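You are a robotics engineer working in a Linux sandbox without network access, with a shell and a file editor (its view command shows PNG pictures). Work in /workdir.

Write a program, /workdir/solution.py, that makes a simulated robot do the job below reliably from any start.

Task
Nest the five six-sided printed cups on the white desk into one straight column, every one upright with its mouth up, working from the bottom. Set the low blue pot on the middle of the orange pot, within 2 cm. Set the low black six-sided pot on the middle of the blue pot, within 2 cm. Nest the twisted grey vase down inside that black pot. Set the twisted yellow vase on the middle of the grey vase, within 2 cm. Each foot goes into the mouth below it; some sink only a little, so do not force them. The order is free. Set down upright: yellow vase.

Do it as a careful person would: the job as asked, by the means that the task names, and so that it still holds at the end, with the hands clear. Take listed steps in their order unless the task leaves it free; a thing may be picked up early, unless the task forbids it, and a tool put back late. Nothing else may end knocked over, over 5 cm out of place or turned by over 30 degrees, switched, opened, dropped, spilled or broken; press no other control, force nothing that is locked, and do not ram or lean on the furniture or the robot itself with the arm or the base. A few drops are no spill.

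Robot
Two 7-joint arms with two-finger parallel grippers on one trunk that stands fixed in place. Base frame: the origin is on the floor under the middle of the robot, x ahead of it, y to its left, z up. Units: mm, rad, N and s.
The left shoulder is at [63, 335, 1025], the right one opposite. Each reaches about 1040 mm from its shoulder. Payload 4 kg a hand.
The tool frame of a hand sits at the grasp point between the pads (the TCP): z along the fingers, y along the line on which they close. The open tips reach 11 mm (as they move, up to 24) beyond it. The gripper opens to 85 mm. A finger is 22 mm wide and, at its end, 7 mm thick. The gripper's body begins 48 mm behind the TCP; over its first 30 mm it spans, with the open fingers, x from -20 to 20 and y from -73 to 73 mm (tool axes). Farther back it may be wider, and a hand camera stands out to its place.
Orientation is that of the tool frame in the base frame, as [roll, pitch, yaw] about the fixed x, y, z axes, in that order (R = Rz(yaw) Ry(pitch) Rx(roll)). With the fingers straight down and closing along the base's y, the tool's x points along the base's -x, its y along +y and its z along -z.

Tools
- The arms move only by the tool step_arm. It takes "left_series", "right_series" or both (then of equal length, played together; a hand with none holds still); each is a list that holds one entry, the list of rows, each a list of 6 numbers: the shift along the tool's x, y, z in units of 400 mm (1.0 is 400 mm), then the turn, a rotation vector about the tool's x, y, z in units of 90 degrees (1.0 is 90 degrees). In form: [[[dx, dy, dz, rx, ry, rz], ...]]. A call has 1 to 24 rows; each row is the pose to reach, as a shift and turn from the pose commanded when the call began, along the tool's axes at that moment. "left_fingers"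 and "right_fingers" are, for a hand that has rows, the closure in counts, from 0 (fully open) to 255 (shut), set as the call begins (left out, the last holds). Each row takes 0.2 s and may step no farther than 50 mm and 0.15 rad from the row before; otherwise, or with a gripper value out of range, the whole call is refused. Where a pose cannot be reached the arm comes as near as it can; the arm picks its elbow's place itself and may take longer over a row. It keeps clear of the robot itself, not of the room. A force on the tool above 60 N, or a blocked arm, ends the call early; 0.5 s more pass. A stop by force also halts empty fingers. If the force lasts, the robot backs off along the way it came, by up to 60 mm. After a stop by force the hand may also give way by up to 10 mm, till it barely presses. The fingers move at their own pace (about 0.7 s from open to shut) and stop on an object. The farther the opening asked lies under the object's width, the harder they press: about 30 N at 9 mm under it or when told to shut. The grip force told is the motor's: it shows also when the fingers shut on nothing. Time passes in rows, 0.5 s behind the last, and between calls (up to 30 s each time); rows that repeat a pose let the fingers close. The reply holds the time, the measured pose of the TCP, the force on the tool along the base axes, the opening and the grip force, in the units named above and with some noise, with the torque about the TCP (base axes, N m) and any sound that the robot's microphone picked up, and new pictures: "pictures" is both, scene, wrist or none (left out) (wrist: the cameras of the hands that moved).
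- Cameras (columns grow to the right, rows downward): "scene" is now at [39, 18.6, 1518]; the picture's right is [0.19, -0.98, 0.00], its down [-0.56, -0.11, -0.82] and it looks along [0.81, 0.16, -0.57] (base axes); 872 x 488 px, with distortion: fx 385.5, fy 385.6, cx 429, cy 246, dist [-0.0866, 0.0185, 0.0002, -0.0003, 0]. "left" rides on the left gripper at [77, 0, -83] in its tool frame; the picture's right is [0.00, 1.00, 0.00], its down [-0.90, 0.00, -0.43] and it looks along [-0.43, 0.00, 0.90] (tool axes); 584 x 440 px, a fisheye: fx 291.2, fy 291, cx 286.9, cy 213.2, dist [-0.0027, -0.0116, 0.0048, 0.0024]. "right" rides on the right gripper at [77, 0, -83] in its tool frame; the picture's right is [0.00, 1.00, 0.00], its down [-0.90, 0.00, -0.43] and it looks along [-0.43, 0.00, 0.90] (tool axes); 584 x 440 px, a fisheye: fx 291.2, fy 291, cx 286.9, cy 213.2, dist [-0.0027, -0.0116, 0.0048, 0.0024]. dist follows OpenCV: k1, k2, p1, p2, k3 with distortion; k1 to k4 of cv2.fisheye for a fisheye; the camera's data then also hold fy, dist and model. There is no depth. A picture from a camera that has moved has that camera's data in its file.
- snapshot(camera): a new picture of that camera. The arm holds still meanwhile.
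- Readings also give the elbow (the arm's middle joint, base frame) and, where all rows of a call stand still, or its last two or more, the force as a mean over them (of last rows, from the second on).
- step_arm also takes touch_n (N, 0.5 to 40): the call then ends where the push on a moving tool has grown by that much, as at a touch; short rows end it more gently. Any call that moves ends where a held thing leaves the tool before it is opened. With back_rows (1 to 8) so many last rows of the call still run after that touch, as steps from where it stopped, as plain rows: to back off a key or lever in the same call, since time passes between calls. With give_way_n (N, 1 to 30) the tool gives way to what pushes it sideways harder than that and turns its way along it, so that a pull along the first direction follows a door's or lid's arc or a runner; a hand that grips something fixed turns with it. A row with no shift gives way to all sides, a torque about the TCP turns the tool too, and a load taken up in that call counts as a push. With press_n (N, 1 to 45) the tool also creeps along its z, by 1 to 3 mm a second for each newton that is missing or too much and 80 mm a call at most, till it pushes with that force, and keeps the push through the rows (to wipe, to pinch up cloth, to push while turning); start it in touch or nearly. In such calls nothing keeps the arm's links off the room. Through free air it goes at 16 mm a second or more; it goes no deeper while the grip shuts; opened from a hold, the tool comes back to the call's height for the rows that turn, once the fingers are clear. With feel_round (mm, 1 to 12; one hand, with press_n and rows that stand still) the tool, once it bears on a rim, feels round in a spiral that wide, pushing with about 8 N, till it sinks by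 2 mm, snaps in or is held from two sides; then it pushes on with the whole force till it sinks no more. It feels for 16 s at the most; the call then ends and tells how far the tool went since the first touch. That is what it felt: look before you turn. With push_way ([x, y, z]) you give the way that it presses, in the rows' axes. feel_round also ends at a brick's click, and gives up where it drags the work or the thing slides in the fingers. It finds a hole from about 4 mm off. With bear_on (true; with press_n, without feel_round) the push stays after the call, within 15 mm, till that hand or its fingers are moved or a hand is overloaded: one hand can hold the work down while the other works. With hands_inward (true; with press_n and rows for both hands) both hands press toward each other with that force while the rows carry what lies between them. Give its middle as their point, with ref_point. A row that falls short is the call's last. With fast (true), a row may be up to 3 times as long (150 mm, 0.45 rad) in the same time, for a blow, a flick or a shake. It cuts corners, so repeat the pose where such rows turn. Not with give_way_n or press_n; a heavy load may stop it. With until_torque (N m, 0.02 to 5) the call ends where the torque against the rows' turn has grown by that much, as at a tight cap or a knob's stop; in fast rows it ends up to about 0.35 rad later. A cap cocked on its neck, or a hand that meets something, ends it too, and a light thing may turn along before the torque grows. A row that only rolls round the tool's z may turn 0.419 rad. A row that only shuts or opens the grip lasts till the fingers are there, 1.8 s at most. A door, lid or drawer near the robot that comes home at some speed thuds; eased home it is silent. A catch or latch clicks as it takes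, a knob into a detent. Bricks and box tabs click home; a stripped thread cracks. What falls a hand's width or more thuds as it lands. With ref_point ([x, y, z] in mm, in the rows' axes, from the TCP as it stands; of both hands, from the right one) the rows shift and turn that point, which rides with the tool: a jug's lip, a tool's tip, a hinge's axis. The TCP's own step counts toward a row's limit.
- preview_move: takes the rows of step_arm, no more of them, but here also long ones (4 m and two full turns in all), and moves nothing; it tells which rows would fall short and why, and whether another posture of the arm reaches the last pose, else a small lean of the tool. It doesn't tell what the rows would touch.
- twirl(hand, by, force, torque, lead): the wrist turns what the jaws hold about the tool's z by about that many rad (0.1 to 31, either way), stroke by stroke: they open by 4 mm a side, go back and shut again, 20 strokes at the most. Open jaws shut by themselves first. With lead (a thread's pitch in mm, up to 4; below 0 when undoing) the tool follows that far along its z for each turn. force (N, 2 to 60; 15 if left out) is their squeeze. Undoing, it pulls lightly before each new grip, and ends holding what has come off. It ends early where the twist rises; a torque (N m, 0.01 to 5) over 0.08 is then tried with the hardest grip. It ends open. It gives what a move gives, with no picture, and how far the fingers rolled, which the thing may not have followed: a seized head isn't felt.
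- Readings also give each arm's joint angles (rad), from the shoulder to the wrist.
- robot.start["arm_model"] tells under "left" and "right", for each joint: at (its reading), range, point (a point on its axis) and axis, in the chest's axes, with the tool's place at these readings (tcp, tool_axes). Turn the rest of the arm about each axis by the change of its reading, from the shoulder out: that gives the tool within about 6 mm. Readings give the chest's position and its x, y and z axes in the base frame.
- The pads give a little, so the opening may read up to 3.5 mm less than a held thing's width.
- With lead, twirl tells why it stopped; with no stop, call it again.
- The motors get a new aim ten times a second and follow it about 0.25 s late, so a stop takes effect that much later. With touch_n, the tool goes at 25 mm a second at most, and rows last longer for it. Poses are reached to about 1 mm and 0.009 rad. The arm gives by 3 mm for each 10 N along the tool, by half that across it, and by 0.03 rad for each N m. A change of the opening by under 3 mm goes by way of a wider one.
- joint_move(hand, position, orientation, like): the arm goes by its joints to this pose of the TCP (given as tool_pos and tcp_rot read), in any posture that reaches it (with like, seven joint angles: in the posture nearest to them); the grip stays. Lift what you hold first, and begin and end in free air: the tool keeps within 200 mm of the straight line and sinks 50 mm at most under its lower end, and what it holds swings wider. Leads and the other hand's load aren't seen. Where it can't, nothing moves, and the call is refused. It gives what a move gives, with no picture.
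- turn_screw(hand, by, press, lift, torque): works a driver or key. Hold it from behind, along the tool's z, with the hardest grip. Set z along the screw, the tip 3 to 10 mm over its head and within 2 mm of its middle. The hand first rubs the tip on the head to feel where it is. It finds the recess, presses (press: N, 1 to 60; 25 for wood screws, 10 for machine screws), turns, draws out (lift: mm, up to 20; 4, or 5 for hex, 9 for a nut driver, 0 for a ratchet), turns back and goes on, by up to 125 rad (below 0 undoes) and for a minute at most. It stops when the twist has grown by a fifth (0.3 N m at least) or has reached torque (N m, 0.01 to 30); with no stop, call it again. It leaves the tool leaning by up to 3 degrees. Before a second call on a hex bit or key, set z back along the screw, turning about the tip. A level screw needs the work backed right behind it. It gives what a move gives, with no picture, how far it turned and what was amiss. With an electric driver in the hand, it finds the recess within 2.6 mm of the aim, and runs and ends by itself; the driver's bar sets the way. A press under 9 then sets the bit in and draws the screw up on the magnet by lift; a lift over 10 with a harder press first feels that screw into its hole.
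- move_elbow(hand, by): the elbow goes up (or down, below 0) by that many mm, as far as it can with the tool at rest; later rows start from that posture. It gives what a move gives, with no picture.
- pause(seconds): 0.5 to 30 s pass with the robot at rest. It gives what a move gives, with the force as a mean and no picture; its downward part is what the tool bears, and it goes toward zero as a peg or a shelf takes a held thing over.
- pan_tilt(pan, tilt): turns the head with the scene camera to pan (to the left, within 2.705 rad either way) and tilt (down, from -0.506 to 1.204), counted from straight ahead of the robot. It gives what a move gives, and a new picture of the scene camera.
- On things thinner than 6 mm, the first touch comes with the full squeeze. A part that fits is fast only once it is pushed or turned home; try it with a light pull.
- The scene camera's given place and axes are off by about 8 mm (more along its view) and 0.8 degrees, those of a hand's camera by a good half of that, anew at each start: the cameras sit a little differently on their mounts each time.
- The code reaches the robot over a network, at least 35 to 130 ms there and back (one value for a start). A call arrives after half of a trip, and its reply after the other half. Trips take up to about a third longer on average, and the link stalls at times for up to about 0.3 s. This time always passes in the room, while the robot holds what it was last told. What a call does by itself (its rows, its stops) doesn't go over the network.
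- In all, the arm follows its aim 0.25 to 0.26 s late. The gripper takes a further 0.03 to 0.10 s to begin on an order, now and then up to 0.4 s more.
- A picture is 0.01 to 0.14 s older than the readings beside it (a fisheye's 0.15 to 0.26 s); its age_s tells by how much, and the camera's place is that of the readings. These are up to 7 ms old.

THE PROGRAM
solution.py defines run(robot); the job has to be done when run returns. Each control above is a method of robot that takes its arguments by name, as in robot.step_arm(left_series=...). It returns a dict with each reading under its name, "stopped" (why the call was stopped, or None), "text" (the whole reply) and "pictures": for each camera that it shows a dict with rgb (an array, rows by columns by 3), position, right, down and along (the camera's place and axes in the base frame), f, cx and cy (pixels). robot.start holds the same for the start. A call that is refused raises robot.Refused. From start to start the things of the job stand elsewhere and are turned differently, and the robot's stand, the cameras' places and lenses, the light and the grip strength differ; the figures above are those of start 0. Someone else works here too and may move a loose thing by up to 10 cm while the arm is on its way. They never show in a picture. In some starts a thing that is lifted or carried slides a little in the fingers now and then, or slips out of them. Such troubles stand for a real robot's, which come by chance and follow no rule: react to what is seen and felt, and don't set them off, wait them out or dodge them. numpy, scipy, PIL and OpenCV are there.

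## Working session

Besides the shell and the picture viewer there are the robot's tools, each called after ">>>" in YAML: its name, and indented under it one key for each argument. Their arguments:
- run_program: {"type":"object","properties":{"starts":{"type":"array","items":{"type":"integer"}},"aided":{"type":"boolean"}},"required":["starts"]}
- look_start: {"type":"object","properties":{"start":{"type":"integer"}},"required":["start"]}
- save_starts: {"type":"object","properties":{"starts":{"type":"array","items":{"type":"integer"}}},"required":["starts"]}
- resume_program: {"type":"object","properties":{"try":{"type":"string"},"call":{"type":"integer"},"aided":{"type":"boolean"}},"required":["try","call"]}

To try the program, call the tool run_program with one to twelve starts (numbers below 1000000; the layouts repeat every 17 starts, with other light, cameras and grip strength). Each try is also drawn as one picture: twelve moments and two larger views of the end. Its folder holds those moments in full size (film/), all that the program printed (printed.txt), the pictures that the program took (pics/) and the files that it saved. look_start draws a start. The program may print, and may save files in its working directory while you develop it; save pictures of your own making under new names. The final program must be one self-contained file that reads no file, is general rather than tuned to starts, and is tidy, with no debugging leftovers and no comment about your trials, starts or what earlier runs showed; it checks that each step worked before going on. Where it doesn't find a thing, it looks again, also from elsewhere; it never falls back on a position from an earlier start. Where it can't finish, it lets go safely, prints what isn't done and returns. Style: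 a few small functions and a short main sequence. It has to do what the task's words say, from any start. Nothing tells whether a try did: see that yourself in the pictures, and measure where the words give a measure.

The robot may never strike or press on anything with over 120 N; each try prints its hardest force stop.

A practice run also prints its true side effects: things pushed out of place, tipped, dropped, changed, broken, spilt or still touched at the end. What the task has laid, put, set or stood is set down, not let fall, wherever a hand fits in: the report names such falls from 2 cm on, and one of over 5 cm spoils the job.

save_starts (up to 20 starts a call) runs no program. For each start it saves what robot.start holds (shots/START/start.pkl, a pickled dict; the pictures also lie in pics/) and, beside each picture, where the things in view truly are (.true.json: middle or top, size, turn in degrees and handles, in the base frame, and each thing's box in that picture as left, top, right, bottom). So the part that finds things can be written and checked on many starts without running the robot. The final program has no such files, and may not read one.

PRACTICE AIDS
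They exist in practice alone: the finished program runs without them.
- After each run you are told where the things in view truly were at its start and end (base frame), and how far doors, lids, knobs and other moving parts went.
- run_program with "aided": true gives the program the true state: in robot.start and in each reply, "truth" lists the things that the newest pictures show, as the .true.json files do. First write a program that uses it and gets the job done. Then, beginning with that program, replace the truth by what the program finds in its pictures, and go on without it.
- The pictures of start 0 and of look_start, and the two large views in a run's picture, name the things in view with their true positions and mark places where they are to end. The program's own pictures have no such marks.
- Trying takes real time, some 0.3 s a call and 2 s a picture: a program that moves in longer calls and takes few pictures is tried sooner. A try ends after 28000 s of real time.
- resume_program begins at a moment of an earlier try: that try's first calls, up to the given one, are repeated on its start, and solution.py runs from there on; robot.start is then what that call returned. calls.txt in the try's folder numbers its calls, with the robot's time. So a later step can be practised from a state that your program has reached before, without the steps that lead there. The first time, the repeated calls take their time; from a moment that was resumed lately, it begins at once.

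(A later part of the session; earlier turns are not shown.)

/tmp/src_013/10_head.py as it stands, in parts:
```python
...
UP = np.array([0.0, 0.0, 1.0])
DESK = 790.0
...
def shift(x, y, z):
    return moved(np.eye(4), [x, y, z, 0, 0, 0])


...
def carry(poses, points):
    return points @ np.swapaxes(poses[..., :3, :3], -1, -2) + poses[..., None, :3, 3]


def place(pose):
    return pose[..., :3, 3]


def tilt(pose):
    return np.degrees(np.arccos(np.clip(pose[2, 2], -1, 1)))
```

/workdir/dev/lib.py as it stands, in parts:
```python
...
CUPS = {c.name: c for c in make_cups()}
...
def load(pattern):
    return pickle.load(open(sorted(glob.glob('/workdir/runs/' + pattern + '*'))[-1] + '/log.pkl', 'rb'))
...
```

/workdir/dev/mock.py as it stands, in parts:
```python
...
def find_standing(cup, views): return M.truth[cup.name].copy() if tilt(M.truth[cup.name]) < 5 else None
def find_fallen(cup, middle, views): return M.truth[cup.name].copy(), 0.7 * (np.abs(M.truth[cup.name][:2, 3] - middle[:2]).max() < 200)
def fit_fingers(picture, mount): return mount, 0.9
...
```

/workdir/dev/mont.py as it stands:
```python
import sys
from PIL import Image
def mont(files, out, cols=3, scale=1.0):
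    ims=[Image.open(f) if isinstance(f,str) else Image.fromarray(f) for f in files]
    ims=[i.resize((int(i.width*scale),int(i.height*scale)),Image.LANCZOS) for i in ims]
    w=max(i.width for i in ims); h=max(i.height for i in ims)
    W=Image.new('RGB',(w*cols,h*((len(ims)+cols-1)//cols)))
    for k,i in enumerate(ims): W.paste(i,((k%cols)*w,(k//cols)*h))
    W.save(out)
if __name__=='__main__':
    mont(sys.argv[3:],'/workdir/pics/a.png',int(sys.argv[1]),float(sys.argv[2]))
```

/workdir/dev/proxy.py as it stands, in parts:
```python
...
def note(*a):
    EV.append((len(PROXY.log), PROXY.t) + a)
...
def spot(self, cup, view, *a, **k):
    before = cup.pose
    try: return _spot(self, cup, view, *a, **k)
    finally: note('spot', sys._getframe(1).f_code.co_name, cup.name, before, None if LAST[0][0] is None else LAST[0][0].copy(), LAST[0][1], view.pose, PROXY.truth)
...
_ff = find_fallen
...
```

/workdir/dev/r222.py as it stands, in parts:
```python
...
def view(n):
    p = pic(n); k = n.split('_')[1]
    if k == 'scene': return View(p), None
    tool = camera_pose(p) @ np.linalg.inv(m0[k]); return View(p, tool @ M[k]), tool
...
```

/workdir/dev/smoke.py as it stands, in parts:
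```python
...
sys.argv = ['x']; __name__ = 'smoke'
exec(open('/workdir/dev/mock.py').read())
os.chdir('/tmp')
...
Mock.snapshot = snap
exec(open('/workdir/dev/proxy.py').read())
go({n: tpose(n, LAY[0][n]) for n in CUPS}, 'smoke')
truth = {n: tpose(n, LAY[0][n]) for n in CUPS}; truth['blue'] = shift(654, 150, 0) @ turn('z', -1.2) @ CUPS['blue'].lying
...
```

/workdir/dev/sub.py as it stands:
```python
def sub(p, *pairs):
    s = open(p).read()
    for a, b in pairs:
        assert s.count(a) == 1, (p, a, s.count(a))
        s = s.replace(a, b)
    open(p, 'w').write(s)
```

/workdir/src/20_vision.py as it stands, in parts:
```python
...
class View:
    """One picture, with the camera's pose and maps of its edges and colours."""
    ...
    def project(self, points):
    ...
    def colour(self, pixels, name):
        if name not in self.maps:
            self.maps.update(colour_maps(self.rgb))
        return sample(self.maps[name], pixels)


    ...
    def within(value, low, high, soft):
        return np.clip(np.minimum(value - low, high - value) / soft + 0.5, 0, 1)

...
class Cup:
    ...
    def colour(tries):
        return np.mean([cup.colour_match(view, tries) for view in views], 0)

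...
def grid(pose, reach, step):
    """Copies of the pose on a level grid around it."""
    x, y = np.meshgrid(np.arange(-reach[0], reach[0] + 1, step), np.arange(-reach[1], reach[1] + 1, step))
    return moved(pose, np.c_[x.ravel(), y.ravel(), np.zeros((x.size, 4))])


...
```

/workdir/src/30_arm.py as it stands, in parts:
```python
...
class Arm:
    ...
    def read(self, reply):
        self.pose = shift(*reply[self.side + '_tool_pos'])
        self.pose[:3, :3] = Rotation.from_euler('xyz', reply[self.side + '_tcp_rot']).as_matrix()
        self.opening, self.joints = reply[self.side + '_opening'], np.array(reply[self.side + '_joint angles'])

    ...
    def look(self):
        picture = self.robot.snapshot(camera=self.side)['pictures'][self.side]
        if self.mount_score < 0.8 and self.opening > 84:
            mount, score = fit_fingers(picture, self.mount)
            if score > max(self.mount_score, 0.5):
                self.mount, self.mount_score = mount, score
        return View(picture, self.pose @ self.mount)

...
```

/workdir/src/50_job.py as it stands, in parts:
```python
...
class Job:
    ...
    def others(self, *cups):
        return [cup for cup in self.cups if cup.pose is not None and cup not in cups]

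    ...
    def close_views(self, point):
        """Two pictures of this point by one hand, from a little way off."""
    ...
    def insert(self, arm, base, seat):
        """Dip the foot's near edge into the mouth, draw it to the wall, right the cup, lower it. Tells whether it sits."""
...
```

View /workdir/pics/h1.png

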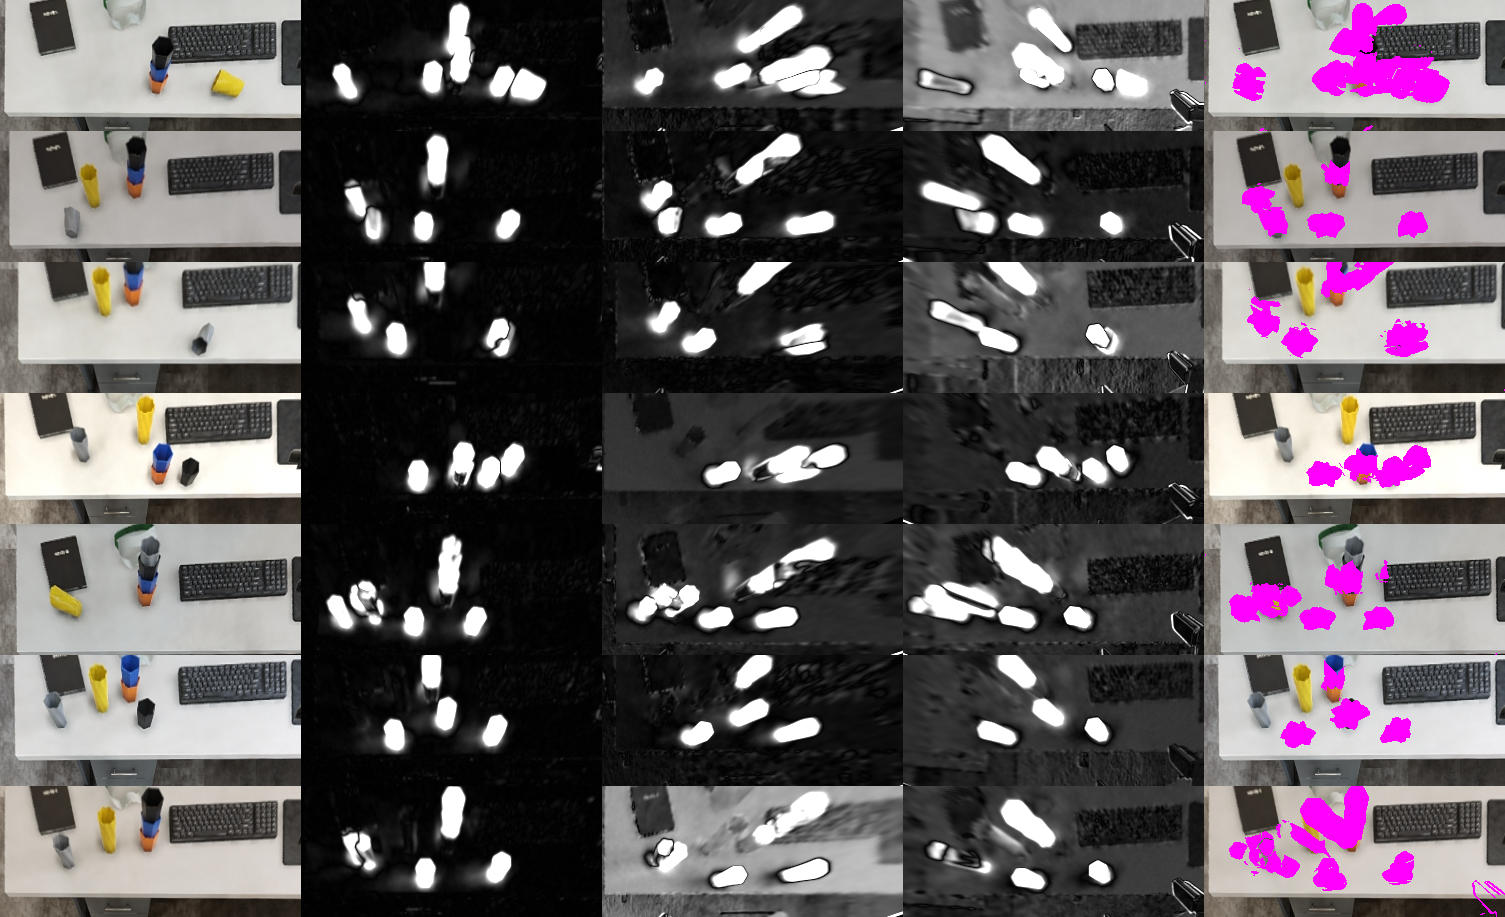

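```bash
cd /workdir; python3 - <<'E'
import sys; sys.path.insert(0,'dev')
from sub import sub
import glob
v=glob.glob('src/20_*')[0]; j=glob.glob('src/50_*')[0]
sub(v,
('''    hue, saturation, value = cv2.split(cv2.cvtColor(rgb / white, cv2.COLOR_RGB2HSV))
''','''    hue, saturation, value = cv2.split(cv2.cvtColor(rgb / white, cv2.COLOR_RGB2HSV))
'''),
("""            'desk': plain * within(value, 0.7, 9, 0.2)}
""","""            'desk': plain * within(value, 0.7, 9, 0.2),
            'rgb': rgb / white}
"""),
('''        self.pose, self.lost = None, False
''','''        self.pose, self.first_pose, self.lost = None, None, False
'''),
('''def find_fallen(cup, middle, views):
    """The best fit of the cup about this place, be it standing, lying, upside down or leaning on something."""
    spots = grid(shift(*middle[:2], 0), (200, 200), 8)
    middles = carry(spots, UP[None] * (DESK + 40))
    spots = spots[np.min([view.colour(view.project(middles), cup.name)[:, 0] for view in views], 0) > 0.3]
''','''def changed(points, views, earlier):
    """Whether most of the cameras show something else at these points than they did earlier."""
    now, then = (np.array([view.colour(view.project(points), 'rgb') for view in group]) for group in (views, earlier))
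    return np.median(np.abs(now - then).max(-1), 0) > 0.12


def find_fallen(cup, spots, views):
    """The best fit of the cup at one of these spots, be it standing, lying, upside down or leaning on something."""
    middles = carry(spots, UP[None] * (DESK + 40))
    spots = spots[np.min([view.colour(view.project(middles), cup.name)[:, 0] for view in views], 0) > 0.3]
'''))
sub(j,
('''        self.views = []
        self.vain''','''        self.views, self.first_views = [], []
        self.vain'''),
('''        while self.column and not self.stands''','''        if not self.first_views:
            self.first_views = self.views
            for cup in self.others():
                cup.first_pose = cup.pose.copy()
        while self.column and not self.stands'''),
('''            yield find_fallen(cup, point, self.close_views(point))
''','''            spots = self.likely(cup, grid(shift(*point[:2], 0), (200, 200), 8))
            if len(spots):
                yield find_fallen(cup, spots, self.close_views(point))

    def likely(self, cup, spots):
        """Those spots on the desk where the cup can be: where it first stood, or where the desk has changed since."""
        if cup.first_pose is None:
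            return spots
        home = np.hypot(*(place(spots) - place(cup.first_pose))[:, :2].T) < 60
        return spots[home | changed(carry(spots, UP[None] * (DESK + 30)), self.views, self.first_views)[:, 0]]
'''),
("self.spot(cup, arm.look(), 100, spread)", "self.spot(cup, arm.look(), 100 if tilt(cup.pose) < 6 else 16, spread)"))
E
cat > dev/h2.py <<'E'
exec(open('/workdir/dev/lib.py').read())
cv2.setNumThreads(1)
for f in sorted(glob.glob('/workdir/dev/hunts/' + sys.argv[1] + '*'))[int(sys.argv[2])::int(sys.argv[3])]:
    H = pickle.load(open(f, 'rb')); cup = CUPS[H['name']]
    job = Job.__new__(Job); job.views, job.first_views = [View(*p) for p in H['now']], [View(*p) for p in H['first']]
    cup.first_pose = shift(*H['home'])
    t0 = time.process_time()
    spots = job.likely(cup, grid(shift(*H['point'][:2], 0), (200, 200), 8))
    pose, s = find_fallen(cup, spots, [View(*p) for p in H['close']]) if len(spots) else (None, 0)
    T = H['true']; inside = T is not None and T['centre'][2] > 700 and np.abs(np.array(T['centre'][:2]) - H['point'][:2]).max() < 200
    def err(p): return None if p is None or T is None else np.linalg.norm(carry(p, UP[None] * -cup.height / 2)[0] - T['centre']).round()
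    print(f[19:-4], cup.name, 'IN ' if inside else 'out', f"old {H['score']:.2f} e{err(H['pose'])} | n{len(spots)} new {s:.2f} e{err(pose)}", '' if pose is None else f'{place(pose).round()} t{tilt(pose):.0f}', f'{time.process_time() - t0:.0f}s', flush=True)
E
export OMP_NUM_THREADS=1; (python3 dev/h2.py 0 0 2 > /tmp/a.txt & python3 dev/h2.py 0 1 2 > /tmp/b.txt; wait); sort /tmp/a.txt /tmp/b.txt
```

```text
014_start205_047 blue IN  old 0.68 e3.0 | n471 new 0.84 e2.0 [756. 114. 828.] t81 2s
014_start208_045 blue IN  old 0.62 e1.0 | n523 new 0.81 e1.0 [712. 114. 828.] t82 2s
014_start208_108 grey IN  old 0.42 e3.0 | n354 new 0.62 e3.0 [767. 242. 824.] t85 4s
014_start209_046 blue IN  old 0.62 e1.0 | n249 new 0.82 e3.0 [ 760. -239.  828.] t81 3s
014_start209_088 black IN  old 0.52 e3.0 | n432 new 0.67 e3.0 [731.  96. 828.] t82 2s
014_start209_321 yellow out old 0.00 eNone | n294 new 0.00 eNone  0s
014_start209_326 yellow out old 0.00 eNone | n391 new 0.00 eNone  0s
014_start209_330 yellow out old 0.00 eNone | n306 new 0.00 eNone  0s
014_start209_335 yellow out old 0.08 e960.0 | n160 new 0.00 eNone  0s
014_start209_340 yellow out old 0.00 eNone | n293 new 0.00 eNone  0s
014_start209_345 yellow out old 0.00 eNone | n81 new 0.00 eNone  0s
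014_start209_350 yellow out old 0.00 eNone | n204 new 0.00 eNone  0s
014_start209_355 yellow out old 0.19 e1065.0 | n132 new 0.00 eNone  0s
014_start209_359 yellow out old 0.00 eNone | n56 new 0.00 eNone  0s
014_start209_371 yellow out old 0.00 eNone | n281 new 0.00 eNone  0s
014_start209_376 yellow out old 0.00 eNone | n378 new 0.00 eNone  0s
014_start210_039 blue IN  old 0.53 e1.0 | n447 new 0.72 e3.0 [775. -10. 828.] t84 2s
014_start210_056 blue IN  old 0.50 e3.0 | n404 new 0.71 e2.0 [814.   6. 845.] t0 2s
014_start210_096 black IN  old 0.37 e2.0 | n405 new 0.60 e3.0 [785. -68. 845.] t0 3s
014_start210_101 black IN  old 0.48 e2.0 | n391 new 0.72 e1.0 [783. -69. 845.] t0 3s
017_start212_019 blue IN  old 0.86 e1.0 | n336 new 0.86 e3.0 [708. -86. 845.] t0 2s
017_start214_062 black IN  old 0.62 e1.0 | n472 new 0.63 e1.0 [ 706. -246.  845.] t0 3s
017_start215_096 yellow IN  old 0.76 e1.0 | n611 new 0.76 e1.0 [744. 296. 824.] t84 2s
017_start215_135 yellow IN  old 0.84 e1.0 | n641 new 0.84 e1.0 [694. 133. 896.] t0 3s
018_start221_072 grey IN  old 0.82 e1.0 | n337 new 0.83 e1.0 [720. 253. 868.] t0 3s
020_start241_069 black IN  old 0.92 e1.0 | n502 new 0.89 e2.0 [ 728. -139.  828.] t82 2s
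020_start241_140 yellow IN  old 0.77 e3.0 | n809 new 0.80 e4.0 [766. 121. 821.] t85 2s
020_start242_041 blue IN  old 0.88 e2.0 | n511 new 0.86 e2.0 [840.  24. 828.] t83 2s
020_start242_061 blue IN  old 0.64 e1.0 | n581 new 0.66 e2.0 [865.   4. 845.] t0 2s
020_start242_136 grey out old 0.37 e932.0 | n261 new 0.00 eNone  0s
020_start242_140 grey out old 0.36 e812.0 | n186 new 0.00 eNone  0s
020_start242_144 grey out old 0.36 e931.0 | n150 new 0.00 eNone  0s
020_start242_148 grey out old 0.30 e811.0 | n367 new 0.24 e942.0 [ 743. -176.  824.] t125 3s
020_start242_152 grey out old 0.54 e977.0 | n421 new 0.43 e979.0 [ 802. -185.  824.] t86 3s
020_start242_166 grey out old 0.32 e995.0 | n625 new 0.14 e857.0 [ 665. -104.  824.] t94 3s
020_start242_170 grey out old 0.36 e993.0 | n572 new 0.17 e873.0 [ 719. -174.  824.] t92 3s
020_start242_174 grey out old 0.32 e848.0 | n569 new 0.17 e859.0 [708. -97. 868.] t0 2s
020_start242_179 grey out old 0.47 e911.0 | n433 new 0.40 e909.0 [ 809. -184.  824.] t102 4s
020_start242_190 grey out old 0.43 e914.0 | n633 new 0.19 e856.0 [ 693. -154.  824.] t83 5s
020_start242_204 grey out old 0.45 e921.0 | n637 new 0.17 e863.0 [ 703. -107.  859.] t25 2s
020_start242_219 grey out old 0.49 e929.0 | n641 new 0.26 e856.0 [696. -57. 823.] t95 4s
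020_start242_234 grey out old 0.39 e911.0 | n637 new 0.06 e930.0 [ 712. -260.  868.] t0 3s
020_start242_238 grey out old 0.39 e1050.0 | n568 new 0.11 e938.0 [ 700. -344.  824.] t67 3s
020_start242_242 grey out old 0.34 e1038.0 | n566 new 0.25 e868.0 [ 704. -104.  876.] t8 4s
020_start242_247 grey out old 0.48 e910.0 | n436 new 0.53 e911.0 [ 807. -181.  829.] t97 4s
020_start242_258 grey out old 0.45 e923.0 | n625 new 0.18 e858.0 [724. -60. 840.] t91 3s
020_start242_266 grey out old 0.38 e910.0 | n638 new 0.15 e871.0 [ 707. -121.  869.] t19 2s
020_start242_270 grey out old 0.39 e930.0 | n570 new 0.17 e872.0 [ 719. -171.  824.] t91 4s
020_start242_274 grey out old 0.24 e869.0 | n567 new 0.23 e861.0 [ 735. -120.  818.] t113 3s
020_start242_280 grey out old 0.47 e910.0 | n435 new 0.50 e909.0 [ 807. -183.  826.] t98 4s
020_start242_294 grey out old 0.45 e912.0 | n640 new 0.37 e931.0 [ 833. -225.  817.] t140 4s
020_start242_302 grey out old 0.46 e925.0 | n640 new 0.27 e920.0 [ 901. -192.  815.] t118 4s
020_start242_317 grey out old 0.44 e910.0 | n558 new 0.19 e857.0 [ 703. -143.  824.] t90 4s
020_start242_328 grey out old 0.43 e919.0 | n642 new 0.31 e904.0 [ 824. -193.  851.] t30 4s
020_start242_332 grey out old 0.34 e990.0 | n578 new 0.21 e857.0 [ 701. -107.  859.] t50 4s
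020_start242_336 grey out old 0.29 e866.0 | n573 new 0.21 e864.0 [ 735. -122.  822.] t111 3s
020_start242_341 grey out old 0.40 e905.0 | n436 new 0.34 e911.0 [ 813. -186.  824.] t104 3s
020_start242_345 grey out old 0.31 e819.0 | n380 new 0.30 e901.0 [ 738. -185.  824.] t127 3s
020_start242_350 grey out old 0.48 e1129.0 | n188 new 0.14 e1001.0 [ 720. -354.  824.] t92 2s
020_start242_358 grey out old 0.48 e1112.0 | n41 new 0.20 e990.0 [ 652. -396.  824.] t73 3s
020_start242_372 grey out old 0.52 e1114.0 | n25 new 0.17 e1025.0 [ 744. -419.  824.] t98 3s
020_start242_387 grey out old 0.45 e1122.0 | n83 new 0.24 e982.0 [ 612. -388.  824.] t71 3s
020_start242_395 grey out old 0.40 e1198.0 | n11 new 0.20 e1012.0 [ 752. -396.  824.] t98 2s
020_start242_399 grey out old 0.43 e1174.0 | n201 new 0.12 e995.0 [ 712. -377.  790.] t180 4s
020_start242_410 grey out old 0.46 e1060.0 | n5 new 0.00 eNone  0s
020_start242_422 grey out old 0.45 e1061.0 | n95 new 0.13 e994.0 [ 717. -418.  824.] t91 2s
020_start242_433 grey out old 0.48 e1171.0 | n291 new 0.09 e1017.0 [ 684. -447.  824.] t100 2s
020_start243_075 black IN  old 0.91 e1.0 | n522 new 0.92 e1.0 [790. 110. 828.] t81 2s
020_start243_172 yellow IN  old 0.71 e1.0 | n348 new 0.76 e2.0 [ 710. -231.  824.] t84 3s
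020_start244_047 blue IN  old 0.94 e0.0 | n240 new 0.94 e3.0 [771. -74. 829.] t82 2s
020_start244_087 blue IN  old 0.69 e1.0 | n327 new 0.69 e1.0 [740. 133. 845.] t0 2s
020_start244_140 grey IN  old 0.82 e1.0 | n226 new 0.82 e3.0 [ 739. -476.  824.] t84 3s
020_start244_179 grey IN  old 0.60 e2.0 | n220 new 0.59 e3.0 [ 672. -274.  824.] t84 4s
020_start245_085 grey IN  old 0.46 e230.0 | n410 new 0.70 e2.0 [698. 238. 824.] t82 2s
020_start245_100 grey out old 0.44 e24.0 | n161 new 0.38 e34.0 [694. 206. 844.] t77 2s
020_start245_117 grey IN  old 0.48 e239.0 | n466 new 0.67 e3.0 [697. 238. 824.] t83 3s
020_start245_132 grey out old 0.29 e147.0 | n153 new 0.37 e35.0 [699. 203. 824.] t78 2s
020_start245_137 grey out old 0.67 e2.0 | n316 new 0.66 e2.0 [698. 237. 824.] t82 3s
020_start246_093 grey IN  old 0.76 e2.0 | n672 new 0.74 e2.0 [682.  56. 824.] t84 2s
020_start246_140 yellow IN  old 0.72 e1.0 | n569 new 0.74 e2.0 [ 750. -349.  824.] t85 3s
```

```bash
cd /workdir; cat > dev/h3.py <<'E'
exec(open('/workdir/dev/lib.py').read())
cv2.setNumThreads(1)
for f in sorted(glob.glob('/workdir/dev/hunts/' + sys.argv[1] + '*')):
    H = pickle.load(open(f, 'rb')); cup = CUPS[H['name']]
    if H['pose'] is None or H['score'] < 0.37: continue
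    now, first = [View(*p) for p in H['now']], [View(*p) for p in H['first']]
    pts = carry(H['pose'][None], cup.outline[::4] * [0.6, 0.6, 0.8] - UP * 0.1 * cup.height)
    T = H['true']; e = np.linalg.norm(carry(H['pose'], UP[None] * -cup.height / 2)[0] - T['centre'])
    home = np.hypot(*np.moveaxis(pts - H['home'], -1, 0)[:2]) < 60
    print('TRUE ' if e < 8 else 'false', f[19:-4], cup.name, f"{H['score']:.2f} med {changed(pts, now, first).mean():.2f} +home {(home | changed(pts, now, first)).mean():.2f} scene {changed(pts, now[:1], first[:1]).mean():.2f} +home {(home | changed(pts, now[:1], first[:1])).mean():.2f}")
E
python3 dev/h3.py 0 | sort
```

```text
TRUE  014_start205_047 blue 0.68 med 1.00 +home 1.00 scene 1.00 +home 1.00
TRUE  014_start208_045 blue 0.62 med 1.00 +home 1.00 scene 1.00 +home 1.00
TRUE  014_start208_108 grey 0.42 med 1.00 +home 1.00 scene 0.98 +home 0.98
TRUE  014_start209_046 blue 0.62 med 1.00 +home 1.00 scene 1.00 +home 1.00
TRUE  014_start209_088 black 0.52 med 1.00 +home 1.00 scene 1.00 +home 1.00
TRUE  014_start210_039 blue 0.53 med 1.00 +home 1.00 scene 0.94 +home 0.94
TRUE  014_start210_056 blue 0.50 med 1.00 +home 1.00 scene 1.00 +home 1.00
TRUE  014_start210_101 black 0.48 med 1.00 +home 1.00 scene 1.00 +home 1.00
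TRUE  017_start212_019 blue 0.86 med 1.00 +home 1.00 scene 1.00 +home 1.00
TRUE  017_start214_062 black 0.62 med 1.00 +home 1.00 scene 1.00 +home 1.00
TRUE  017_start215_096 yellow 0.76 med 0.90 +home 1.00 scene 0.90 +home 0.96
TRUE  017_start215_135 yellow 0.84 med 1.00 +home 1.00 scene 1.00 +home 1.00
TRUE  018_start221_072 grey 0.82 med 0.94 +home 1.00 scene 0.96 +home 0.96
TRUE  020_start241_069 black 0.92 med 1.00 +home 1.00 scene 0.96 +home 0.96
TRUE  020_start241_140 yellow 0.77 med 1.00 +home 1.00 scene 0.96 +home 0.96
TRUE  020_start242_041 blue 0.88 med 1.00 +home 1.00 scene 1.00 +home 1.00
TRUE  020_start242_061 blue 0.64 med 1.00 +home 1.00 scene 1.00 +home 1.00
TRUE  020_start243_075 black 0.91 med 1.00 +home 1.00 scene 1.00 +home 1.00
TRUE  020_start243_172 yellow 0.71 med 1.00 +home 1.00 scene 1.00 +home 1.00
TRUE  020_start244_047 blue 0.94 med 1.00 +home 1.00 scene 1.00 +home 1.00
TRUE  020_start244_087 blue 0.69 med 0.88 +home 1.00 scene 0.96 +home 1.00
TRUE  020_start244_140 grey 0.82 med 1.00 +home 1.00 scene 1.00 +home 1.00
TRUE  020_start244_179 grey 0.60 med 0.90 +home 0.90 scene 0.88 +home 0.88
TRUE  020_start245_137 grey 0.67 med 1.00 +home 1.00 scene 0.96 +home 0.96
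TRUE  020_start246_093 grey 0.76 med 1.00 +home 1.00 scene 1.00 +home 1.00
TRUE  020_start246_140 yellow 0.72 med 1.00 +home 1.00 scene 1.00 +home 1.00
false 020_start242_152 grey 0.54 med 0.00 +home 0.00 scene 0.00 +home 0.00
false 020_start242_179 grey 0.47 med 0.12 +home 0.12 scene 0.06 +home 0.06
false 020_start242_190 grey 0.43 med 0.00 +home 0.00 scene 0.04 +home 0.04
false 020_start242_204 grey 0.45 med 0.00 +home 0.00 scene 0.00 +home 0.00
false 020_start242_219 grey 0.49 med 0.00 +home 0.00 scene 0.00 +home 0.00
false 020_start242_234 grey 0.39 med 0.00 +home 0.00 scene 0.06 +home 0.06
false 020_start242_238 grey 0.39 med 0.00 +home 0.00 scene 0.00 +home 0.00
false 020_start242_247 grey 0.48 med 0.08 +home 0.08 scene 0.04 +home 0.04
false 020_start242_258 grey 0.45 med 0.00 +home 0.00 scene 0.00 +home 0.00
false 020_start242_266 grey 0.38 med 0.00 +home 0.00 scene 0.04 +home 0.04
false 020_start242_270 grey 0.39 med 0.00 +home 0.00 scene 0.00 +home 0.00
false 020_start242_280 grey 0.47 med 0.06 +home 0.06 scene 0.04 +home 0.04
false 020_start242_294 grey 0.45 med 0.00 +home 0.00 scene 0.04 +home 0.04
false 020_start242_302 grey 0.46 med 0.00 +home 0.00 scene 0.06 +home 0.06
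false 020_start242_317 grey 0.44 med 0.00 +home 0.00 scene 0.04 +home 0.04
false 020_start242_328 grey 0.43 med 0.02 +home 0.02 scene 0.10 +home 0.10
false 020_start242_341 grey 0.40 med 0.00 +home 0.00 scene 0.04 +home 0.04
false 020_start242_350 grey 0.48 med 0.00 +home 0.00 scene 0.00 +home 0.00
false 020_start242_358 grey 0.48 med 0.00 +home 0.00 scene 0.00 +home 0.00
false 020_start242_372 grey 0.52 med 0.00 +home 0.00 scene 0.00 +home 0.00
false 020_start242_387 grey 0.45 med 0.00 +home 0.00 scene 0.02 +home 0.02
false 020_start242_395 grey 0.40 med 0.00 +home 0.00 scene 0.00 +home 0.00
false 020_start242_399 grey 0.43 med 0.00 +home 0.00 scene 0.00 +home 0.00
false 020_start242_410 grey 0.46 med 0.00 +home 0.00 scene 0.04 +home 0.04
false 020_start242_422 grey 0.45 med 0.00 +home 0.00 scene 0.00 +home 0.00
false 020_start242_433 grey 0.48 med 0.00 +home 0.00 scene 0.00 +home 0.00
false 020_start245_085 grey 0.46 med 0.00 +home 0.00 scene 0.17 +home 0.17
false 020_start245_100 grey 0.44 med 0.75 +home 0.75 scene 0.67 +home 0.67
false 020_start245_117 grey 0.48 med 0.00 +home 0.00 scene 0.04 +home 0.04
```

```bash
cd /workdir; python3 - <<'E'
import sys; sys.path.insert(0,'dev')
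from sub import sub
import glob
j=glob.glob('src/50_*')[0]
sub(j,
('''            spots = self.likely(cup, grid(shift(*point[:2], 0), (200, 200), 8))
            if len(spots):
                yield find_fallen(cup, spots, self.close_views(point))

    def likely(self, cup, spots):
        """Those spots on the desk where the cup can be: where it first stood, or where the desk has changed since."""
        if cup.first_pose is None:
            return spots
        home = np.hypot(*(place(spots) - place(cup.first_pose))[:, :2].T) < 60
        return spots[home | changed(carry(spots, UP[None] * (DESK + 30)), self.views, self.first_views)[:, 0]]
''','''            spots = grid(shift(*point[:2], 0), (200, 200), 8)
            spots = spots[self.likely(cup, carry(spots, UP[None] * (DESK + 30))) > 0]
            if len(spots):
                pose, score = find_fallen(cup, spots, self.close_views(point))
                if score and self.likely(cup, carry(pose[None], cup.outline * 0.8))[0] > 0.35:
                    yield pose, score

    def likely(self, cup, points):
        """For each set of points, the share that lies where the cup first stood or where something has changed since."""
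        if cup.first_pose is None:
            return np.ones(len(points))
        home = np.linalg.norm((points - place(cup.first_pose))[..., :2], axis=-1) < 60
        return (home | changed(points, self.views, self.first_views)).mean(1)
'''))
sub('dev/proxy.py',
("""def find_fallen(cup, middle, views):
    r = _ff(cup, middle, views)
    note('spot', 'hunt', cup.name, shift(*middle), r[0]""","""def find_fallen(cup, spots, views):
    r = _ff(cup, spots, views)
    note('spot', 'hunt', cup.name, shift(*sys._getframe(1).f_locals['point']), r[0]"""))
sub('dev/mock.py',
("def find_fallen(cup, middle, views): return M.truth[cup.name].copy(), 0.7 * (np.abs(M.truth[cup.name][:2, 3] - middle[:2]).max() < 200)",
 "def find_fallen(cup, spots, views): return M.truth[cup.name].copy(), 0.7 * (np.abs(M.truth[cup.name][:2, 3] - spots[:, :2, 3]).max(1).min() < 20)\ndef changed(points, *a): return np.ones(points.shape[:-1], bool)"))
sub('dev/h2.py',
("""    spots = job.likely(cup, grid(shift(*H['point'][:2], 0), (200, 200), 8))
""","""    spots = grid(shift(*H['point'][:2], 0), (200, 200), 8); spots = spots[job.likely(cup, carry(spots, UP[None] * (DESK + 30))) > 0]
"""),
("f'{time.process_time() - t0:.0f}s'", "'' if not s else f'share {job.likely(cup, carry(pose[None], cup.outline * 0.8))[0]:.2f}'"))
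E
cat dev/smoke.py; export OMP_NUM_THREADS=1; (python3 dev/h2.py 0 0 2 > /tmp/a.txt & python3 dev/h2.py 0 1 2 > /tmp/b.txt; wait); sort /tmp/a.txt /tmp/b.txt | awk '{for(i=1;i<=NF;i++) if($i=="new" && $(i+1)>0.36) print}'
python3 - <<'E'
exec(open('/workdir/dev/lib.py').read())
L = load('020_start242')
for i in range(76, 92):
    e = L['log'][i]; r = e['reply']
    print(i + 1, e['call'], e['fn'], {k: np.round(r[k + '_joint angles'], 2).tolist() for k in ('left', 'right')} if 'left_joint angles' in r else '', r.get('t'))
E
sed -n 80,90p runs/020_start242/calls.txt | cut -c1-200
```

```text
"""Runs the mock through the logging proxy, to catch errors in either."""
import sys, os
sys.argv = ['x']; __name__ = 'smoke'
exec(open('/workdir/dev/mock.py').read())
os.chdir('/tmp')
_r = Mock.reply
def snap(s, camera): return dict(pictures=_r(s)['pictures'], text='')
Mock.snapshot = snap
exec(open('/workdir/dev/proxy.py').read())
go({n: tpose(n, LAY[0][n]) for n in CUPS}, 'smoke')
truth = {n: tpose(n, LAY[0][n]) for n in CUPS}; truth['blue'] = shift(654, 150, 0) @ turn('z', -1.2) @ CUPS['blue'].lying
go(truth, 'smoke lying')
014_start205_047 blue IN  old 0.68 e3.0 | n471 new 0.84 e2.0 [756. 114. 828.] t81 share 1.00
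014_start208_045 blue IN  old 0.62 e1.0 | n523 new 0.81 e1.0 [712. 114. 828.] t82 share 1.00
014_start208_108 grey IN  old 0.42 e3.0 | n354 new 0.62 e3.0 [767. 242. 824.] t85 share 0.98
014_start209_046 blue IN  old 0.62 e1.0 | n249 new 0.82 e3.0 [ 760. -239.  828.] t81 share 1.00
014_start209_088 black IN  old 0.52 e3.0 | n432 new 0.67 e3.0 [731.  96. 828.] t82 share 1.00
014_start210_039 blue IN  old 0.53 e1.0 | n447 new 0.72 e3.0 [775. -10. 828.] t84 share 1.00
014_start210_056 blue IN  old 0.50 e3.0 | n404 new 0.71 e2.0 [814.   6. 845.] t0 share 1.00
014_start210_096 black IN  old 0.37 e2.0 | n405 new 0.60 e3.0 [785. -68. 845.] t0 share 1.00
014_start210_101 black IN  old 0.48 e2.0 | n391 new 0.72 e1.0 [783. -69. 845.] t0 share 1.00
017_start212_019 blue IN  old 0.86 e1.0 | n336 new 0.86 e3.0 [708. -86. 845.] t0 share 1.00
017_start214_062 black IN  old 0.62 e1.0 | n472 new 0.63 e1.0 [ 706. -246.  845.] t0 share 0.99
017_start215_096 yellow IN  old 0.76 e1.0 | n611 new 0.76 e1.0 [744. 296. 824.] t84 share 1.00
017_start215_135 yellow IN  old 0.84 e1.0 | n641 new 0.84 e1.0 [694. 133. 896.] t0 share 1.00
018_start221_072 grey IN  old 0.82 e1.0 | n337 new 0.83 e1.0 [720. 253. 868.] t0 share 1.00
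020_start241_069 black IN  old 0.92 e1.0 | n502 new 0.89 e2.0 [ 728. -139.  828.] t82 share 0.90
020_start241_140 yellow IN  old 0.77 e3.0 | n809 new 0.80 e4.0 [766. 121. 821.] t85 share 1.00
020_start242_041 blue IN  old 0.88 e2.0 | n511 new 0.86 e2.0 [840.  24. 828.] t83 share 1.00
020_start242_061 blue IN  old 0.64 e1.0 | n581 new 0.66 e2.0 [865.   4. 845.] t0 share 1.00
020_start242_152 grey out old 0.54 e977.0 | n421 new 0.43 e979.0 [ 802. -185.  824.] t86 share 0.02
020_start242_179 grey out old 0.47 e911.0 | n433 new 0.40 e909.0 [ 809. -184.  824.] t102 share 0.17
020_start242_247 grey out old 0.48 e910.0 | n436 new 0.53 e911.0 [ 807. -181.  829.] t97 share 0.22
020_start242_280 grey out old 0.47 e910.0 | n435 new 0.50 e909.0 [ 807. -183.  826.] t98 share 0.16
020_start242_294 grey out old 0.45 e912.0 | n640 new 0.37 e931.0 [ 833. -225.  817.] t140 share 0.01
020_start243_075 black IN  old 0.91 e1.0 | n522 new 0.92 e1.0 [790. 110. 828.] t81 share 1.00
020_start243_172 yellow IN  old 0.71 e1.0 | n348 new 0.76 e2.0 [ 710. -231.  824.] t84 share 1.00
020_start244_047 blue IN  old 0.94 e0.0 | n240 new 0.94 e3.0 [771. -74. 829.] t82 share 1.00
020_start244_087 blue IN  old 0.69 e1.0 | n327 new 0.69 e1.0 [740. 133. 845.] t0 share 1.00
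020_start244_140 grey IN  old 0.82 e1.0 | n226 new 0.82 e3.0 [ 739. -476.  824.] t84 share 1.00
020_start244_179 grey IN  old 0.60 e2.0 | n220 new 0.59 e3.0 [ 672. -274.  824.] t84 share 0.96
020_start245_085 grey IN  old 0.46 e230.0 | n410 new 0.70 e2.0 [698. 238. 824.] t82 share 0.94
020_start245_100 grey out old 0.44 e24.0 | n161 new 0.38 e34.0 [694. 206. 844.] t77 share 0.62
020_start245_117 grey IN  old 0.48 e239.0 | n466 new 0.67 e3.0 [697. 238. 824.] t83 share 0.95
020_start245_132 grey out old 0.29 e147.0 | n153 new 0.37 e35.0 [699. 203. 824.] t78 share 0.62
020_start245_137 grey out old 0.67 e2.0 | n316 new 0.66 e2.0 [698. 237. 824.] t82 share 0.92
020_start246_093 grey IN  old 0.76 e2.0 | n672 new 0.74 e2.0 [682.  56. 824.] t84 share 1.00
020_start246_140 yellow IN  old 0.72 e1.0 | n569 new 0.74 e2.0 [ 750. -349.  824.] t85 share 1.00
77 step_arm ['call', 'play', '<genexpr>'] {'left': [0.67, 0.86, 0.12, 1.42, -0.65, 0.1, 0.61], 'right': [-0.66, 0.1, 0.16, 1.98, -1.07, 1.05, 1.84]} 170.8
78 snapshot ['call', 'look', 'see_held']  None
79 step_arm ['call', 'play', 'fingers'] {'left': [0.67, 0.86, 0.12, 1.42, -0.65, 0.1, 0.61], 'right': [-0.66, 0.1, 0.16, 1.98, -1.07, 1.05, 1.84]} 172.6
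80 step_arm ['call', 'play', 'move'] {'left': [0.74, 0.78, 0.24, 1.38, -0.63, 0.23, 0.54], 'right': [-0.66, 0.1, 0.16, 1.98, -1.07, 1.05, 1.84]} 174.2
81 snapshot ['call', 'look', 'release']  None
82 step_arm ['call', 'play', 'move'] {'left': [-1.87, 0.38, -1.38, 1.96, -0.61, 0.7, 1.44], 'right': [-0.66, 0.1, 0.16, 1.98, -1.07, 1.05, 1.84]} 179.4
83 joint_move ['call', 'unwind', 'park'] {'left': [-0.71, 0.1, 0.1, 1.97, -1.05, 1.04, 1.81], 'right': [-0.66, 0.1, 0.16, 1.98, -1.07, 1.05, 1.84]} 184.1
84 pan_tilt ['call', 'survey', '_survey'] {'left': [-0.71, 0.1, 0.1, 1.97, -1.05, 1.04, 1.81], 'right': [-0.66, 0.1, 0.16, 1.98, -1.07, 1.05, 1.84]} 185.2
85 snapshot ['call', 'look', 'survey']  None
86 snapshot ['call', 'look', 'survey']  None
87 step_arm ['call', 'play', 'move'] {'left': [0.91, 0.9, 0.38, 1.09, -0.74, 0.48, 0.57], 'right': [-0.66, 0.1, 0.16, 1.98, -1.07, 1.05, 1.84]} 193.7
88 step_arm ['call', 'play', 'move'] {'left': [0.91, 0.9, 0.38, 1.08, -0.73, 0.48, 0.57], 'right': [-0.66, 0.1, 0.16, 1.98, -1.07, 1.05, 1.84]} 194.5
89 snapshot ['call', 'look', 'check']  None
90 step_arm ['call', 'play', 'move'] {'left': [-0.72, 0.11, 0.09, 1.96, -1.06, 1.04, 1.82], 'right': [-0.66, 0.1, 0.16, 1.98, -1.07, 1.05, 1.84]} 200.6
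91 step_arm ['call', 'play', 'move'] {'left': [-0.72, 0.09, 0.08, 1.99, -1.06, 1.03, 1.82], 'right': [-0.66, 0.1, 0.16, 1.98, -1.07, 1.05, 1.84]} 201.4
92 pan_tilt ['call', 'survey', '_survey'] {'left': [-0.72, 0.09, 0.08, 1.99, -1.06, 1.03, 1.82], 'right': [-0.66, 0.1, 0.16, 1.98, -1.07, 1.05, 1.84]} 202.5
80 174.2 s step_arm
81 174.3 s snapshot
82 179.4 s step_arm
83 184.1 s joint_move
84 185.2 s pan_tilt
85 185.3 s snapshot
86 185.4 s snapshot
87 193.7 s step_arm
88 194.5 s step_arm
89 194.6 s snapshot
90 200.6 s step_arm
```

```bash
cd /workdir; grep -n -i -B2 -A2 -E 'joint_move|refus' runs/020_start242/calls.txt | cut -c1-160 | head -50; tail -2 runs/020_start242/calls.txt; python3 - <<'E'
exec(open('/workdir/dev/lib.py').read())
for f in sorted(glob.glob('/workdir/runs/0[12]*/log.pkl'))[-45:]:
    L = pickle.load(open(f, 'rb')); log = L['log']
    for i, e in enumerate(log):
        if e['call'] == 'joint_move':
            s = e['kw']['hand']; p = [x['reply'] for x in log[:i] if 'left_joint angles' in x['reply']][-1]
            print(f[14:26], i + 1, s, np.round(p[s + '_joint angles'], 2), '->', np.round(e['reply'][s + '_joint angles'], 2), round(e['reply']['t'] - p['t'], 1), e['reply']['stopped'])
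E
```

```text
81-81 174.3 s snapshot
82-82 179.4 s step_arm
83:83 184.1 s joint_move
84-84 185.2 s pan_tilt
85-85 185.3 s snapshot
--
157-157 330.7 s snapshot
158-158 335.9 s step_arm
159:159 340.4 s joint_move
160-160 341.5 s pan_tilt
161-161 341.6 s snapshot
--
274-274 616.9 s snapshot
275-275 627.0 s step_arm
276:276 630.4 s joint_move
277-277 634.5 s step_arm
278-278 634.5 s snapshot
--
363-363 846.0 s snapshot
364-364 852.2 s step_arm
365:365 857.1 s joint_move
366-366 858.1 s pan_tilt
367-367 858.2 s snapshot
--
378-378 890.2 s step_arm
379-379 896.0 s step_arm
380:380 900.0 s joint_move
381-381 901.1 s pan_tilt
382-382 901.2 s snapshot
--
413-413 978.5 s snapshot
414-414 984.4 s step_arm
415:415 987.8 s joint_move
416-416 988.8 s pan_tilt
417-417 988.9 s snapshot
439 1037.8 s step_arm
440 1042.0 s step_arm
015_start205 9 left [-0.06  0.11  0.81  2.   -1.11  1.12  1.87] -> [-1.83  0.32 -1.29  1.95 -0.71  0.74  1.52] 6.3 None
015_start205 10 left [-1.83  0.32 -1.29  1.95 -0.71  0.74  1.52] -> [-0.7   0.09  0.11  1.98 -1.05  1.04  1.81] 4.4 None
016_start213 5 right [ 1.13 -0.35  1.65  2.   -0.63  0.72  1.47] -> [-0.66  0.09  0.15  1.98 -1.06  1.04  1.82] 5.3 None
017_start213 5 right [ 1.13 -0.36  1.64  2.   -0.63  0.72  1.46] -> [-0.67  0.09  0.14  1.98 -1.07  1.04  1.83] 5.3 None
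017_start213 99 left [ 0.26  0.14  1.2   2.01 -1.14  1.19  1.9 ] -> [-0.68  0.09  0.13  1.98 -1.06  1.04  1.82] 3.4 None
017_start214 28 right [-1.86  0.37 -1.37  1.94 -0.61  0.71  1.44] -> [-0.74  0.1   0.07  1.97 -1.05  1.04  1.81] 4.6 None
017_start215 113 left [-0.26  0.09  0.6   2.    2.04 -1.09 -1.28] -> [-0.64  0.09  0.17  1.98 -1.06  1.04  1.81] 11.0 None
017_start216 98 left [ 0.28  0.12  1.2   2.   -1.12  1.17  1.88] -> [-0.63  0.09  0.18  1.98 -1.06  1.04  1.82] 3.5 None
017_start218 28 left [-1.89  0.4  -1.44  1.95 -0.55  0.68  1.37] -> [-0.7   0.09  0.11  1.98 -1.06  1.04  1.81] 4.8 None
018_start223 98 left [ 0.31  0.2   1.31  2.01 -1.19  1.26  1.95] -> [-0.62  0.09  0.19  1.99 -1.07  1.04  1.83] 5.2 None
018_start226 98 right [ 0.3   0.17  1.27  2.01 -1.16  1.23  1.92] -> [-0.68  0.1   0.14  1.98 -1.06  1.04  1.82] 3.9 None
018_start227 52 left [-1.59  1.2  -2.14  1.96 -2.04 -1.01  3.  ] -> [-0.73  0.09  0.07  1.98 -1.05  1.03  1.81] 8.6 None
018_start227 82 left [-1.58  1.2  -2.15  1.95 -2.04 -1.03  3.  ] -> [-0.74  0.1   0.07  1.98 -1.06  1.04  1.83] 7.6 None
018_start227 111 left [-1.6   1.19 -2.14  1.97 -2.05 -0.99  2.99] -> [-0.73  0.1   0.08  1.98 -1.06  1.04  1.82] 7.9 None
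019_start222 43 left [-1.5   1.3  -2.26  1.96 -1.93 -1.18  2.9 ] -> [-0.77  0.09  0.03  1.98 -1.06  1.02  1.82] 7.3 None
019_start233 5 right [-1.61  0.18 -0.94  1.96 -0.92  0.87  1.72] -> [-0.74  0.1   0.07  1.98 -1.06  1.04  1.82] 3.5 None
019_start233 122 left [ 0.21  0.15  1.14  2.   -1.14  1.19  1.9 ] -> [-0.58  0.09  0.24  1.98 -1.07  1.05  1.83] 3.3 None
019_start234 35 left [-1.84  0.35 -1.32  1.96 -0.67  0.72  1.5 ] -> [-0.72  0.1   0.08  1.97 -1.06  1.04  1.82] 4.5 None
019_start235 125 right [-1.59  1.21 -2.15  1.96 -2.04 -1.02  3.  ] -> [-0.74  0.09  0.07  1.98 -1.06  1.03  1.82] 7.4 None
020_start241 23 left [-0.83  0.1  -0.04  1.97  2.1  -1.02 -1.34] -> [-0.67  0.09  0.14  1.98 -1.05  1.04  1.81] 12.2 None
020_start241 39 right [ 0.28  0.2   1.28  1.99 -1.18  1.26  1.93] -> [-0.66  0.1   0.15  1.98 -1.07  1.04  1.83] 3.8 None
020_start241 86 right [-1.84  0.71 -1.74  1.95  0.22  0.59  0.64] -> [-0.72  0.09  0.08  1.98 -1.05  1.03  1.81] 5.5 None
020_start241 157 left [-1.62  1.14 -2.09  1.95 -2.11 -0.94  3.06] -> [-0.72  0.09  0.09  1.98 -1.06  1.04  1.83] 7.2 None
020_start242 83 left [-1.87  0.38 -1.38  1.96 -0.61  0.7   1.44] -> [-0.71  0.1   0.1   1.97 -1.05  1.04  1.81] 4.7 None
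020_start242 159 right [-1.87  0.35 -1.36  1.95 -0.64  0.71  1.46] -> [-0.71  0.1   0.1   1.98 -1.06  1.04  1.82] 4.5 None
020_start242 276 right [ 0.23  0.15  1.18  2.   -1.15  1.2   1.9 ] -> [-0.61  0.09  0.2   1.98 -1.06  1.04  1.82] 3.4 None
020_start242 365 right [-1.88  0.46 -1.48  1.95 -0.46  0.64  1.31] -> [-0.72  0.1   0.08  1.98 -1.06  1.04  1.82] 4.9 None
020_start242 380 right [-1.77  0.25 -1.15  1.96 -0.83  0.81  1.63] -> [-0.7   0.09  0.1   1.98 -1.05  1.04  1.81] 4.0 None
020_start242 415 right [-1.59  0.17 -0.88  1.96 -0.93  0.91  1.72] -> [-0.71  0.1   0.09  1.98 -1.05  1.04  1.81] 3.4 None
020_start243 23 right [-1.63  1.15 -2.1   1.96 -2.11 -0.95  3.06] -> [-0.72  0.1   0.08  1.98 -1.05  1.04  1.81] 7.5 None
020_start243 41 left [-1.62  1.15 -2.09  1.94 -2.11 -0.95  3.06] -> [-0.72  0.09  0.08  1.98 -1.06  1.03  1.82] 7.0 None
020_start243 114 left [ 0.    0.13  0.91  1.98  2.02 -1.16 -1.26] -> [-0.67  0.09  0.13  1.98 -1.06  1.04  1.82] 11.1 None
020_start243 189 right [-1.04  0.1  -0.26  1.98  2.11 -1.   -1.34] -> [-0.74  0.09  0.06  1.98 -1.05  1.02  1.8 ] 10.3 None
020_start244 25 right [-1.64  1.14 -2.09  1.96 -2.11 -0.94  3.06] -> [-0.75  0.1   0.06  1.98 -1.06  1.04  1.83] 7.7 None
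020_start244 49 right [ 0.24  0.15  1.19  2.   -1.14  1.2   1.9 ] -> [-0.6   0.09  0.22  1.98 -1.07  1.05  1.83] 3.4 None
020_start244 133 left [-1.6   1.2  -2.14  1.96 -2.04 -1.01  3.  ] -> [-0.72  0.09  0.09  1.98 -1.06  1.03  1.82] 7.1 None
020_start244 157 right [-0.4   0.09  0.43  1.98  2.07 -1.07 -1.32] -> [-0.67  0.09  0.14  1.98 -1.06  1.04  1.82] 10.9 None
020_start244 196 right [-1.63  1.14 -2.09  1.95 -2.12 -0.94  3.06] -> [-0.76  0.09  0.04  1.98 -1.05  1.03  1.81] 9.2 None
020_start244 221 right [-1.58  1.21 -2.15  1.96 -2.03 -1.03  2.99] -> [-0.7   0.09  0.1   1.98 -1.07  1.03  1.83] 7.0 None
020_start245 102 right [ 1.14 -0.44  1.57  2.01 -0.49  0.65  1.34] -> [-0.65  0.09  0.16  1.98 -1.07  1.04  1.83] 5.3 None
020_start245 139 left [ 0.22  0.17  1.17  2.   -1.16  1.21  1.92] -> [-0.64  0.09  0.17  1.98 -1.06  1.04  1.82] 3.3 None
020_start245 155 left [-0.63  0.09  0.18  1.98  2.09 -1.04 -1.34] -> [-0.69  0.09  0.12  1.98 -1.06  1.04  1.83] 10.5 None
020_start246 24 left [-1.84  0.35 -1.32  1.96 -0.68  0.72  1.52] -> [-0.71  0.1   0.09  1.97 -1.05  1.04  1.81] 4.4 None
020_start246 63 right [-1.63  1.16 -2.1   1.95 -2.1  -0.96  3.05] -> [-0.74  0.1   0.06  1.98 -1.05  1.03  1.82] 8.0 None
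020_start246 158 right [ 0.45  0.44  1.7   2.01 -1.31  1.58  2.02] -> [-0.65  0.09  0.16  1.98 -1.06  1.04  1.82] 4.7 None
```

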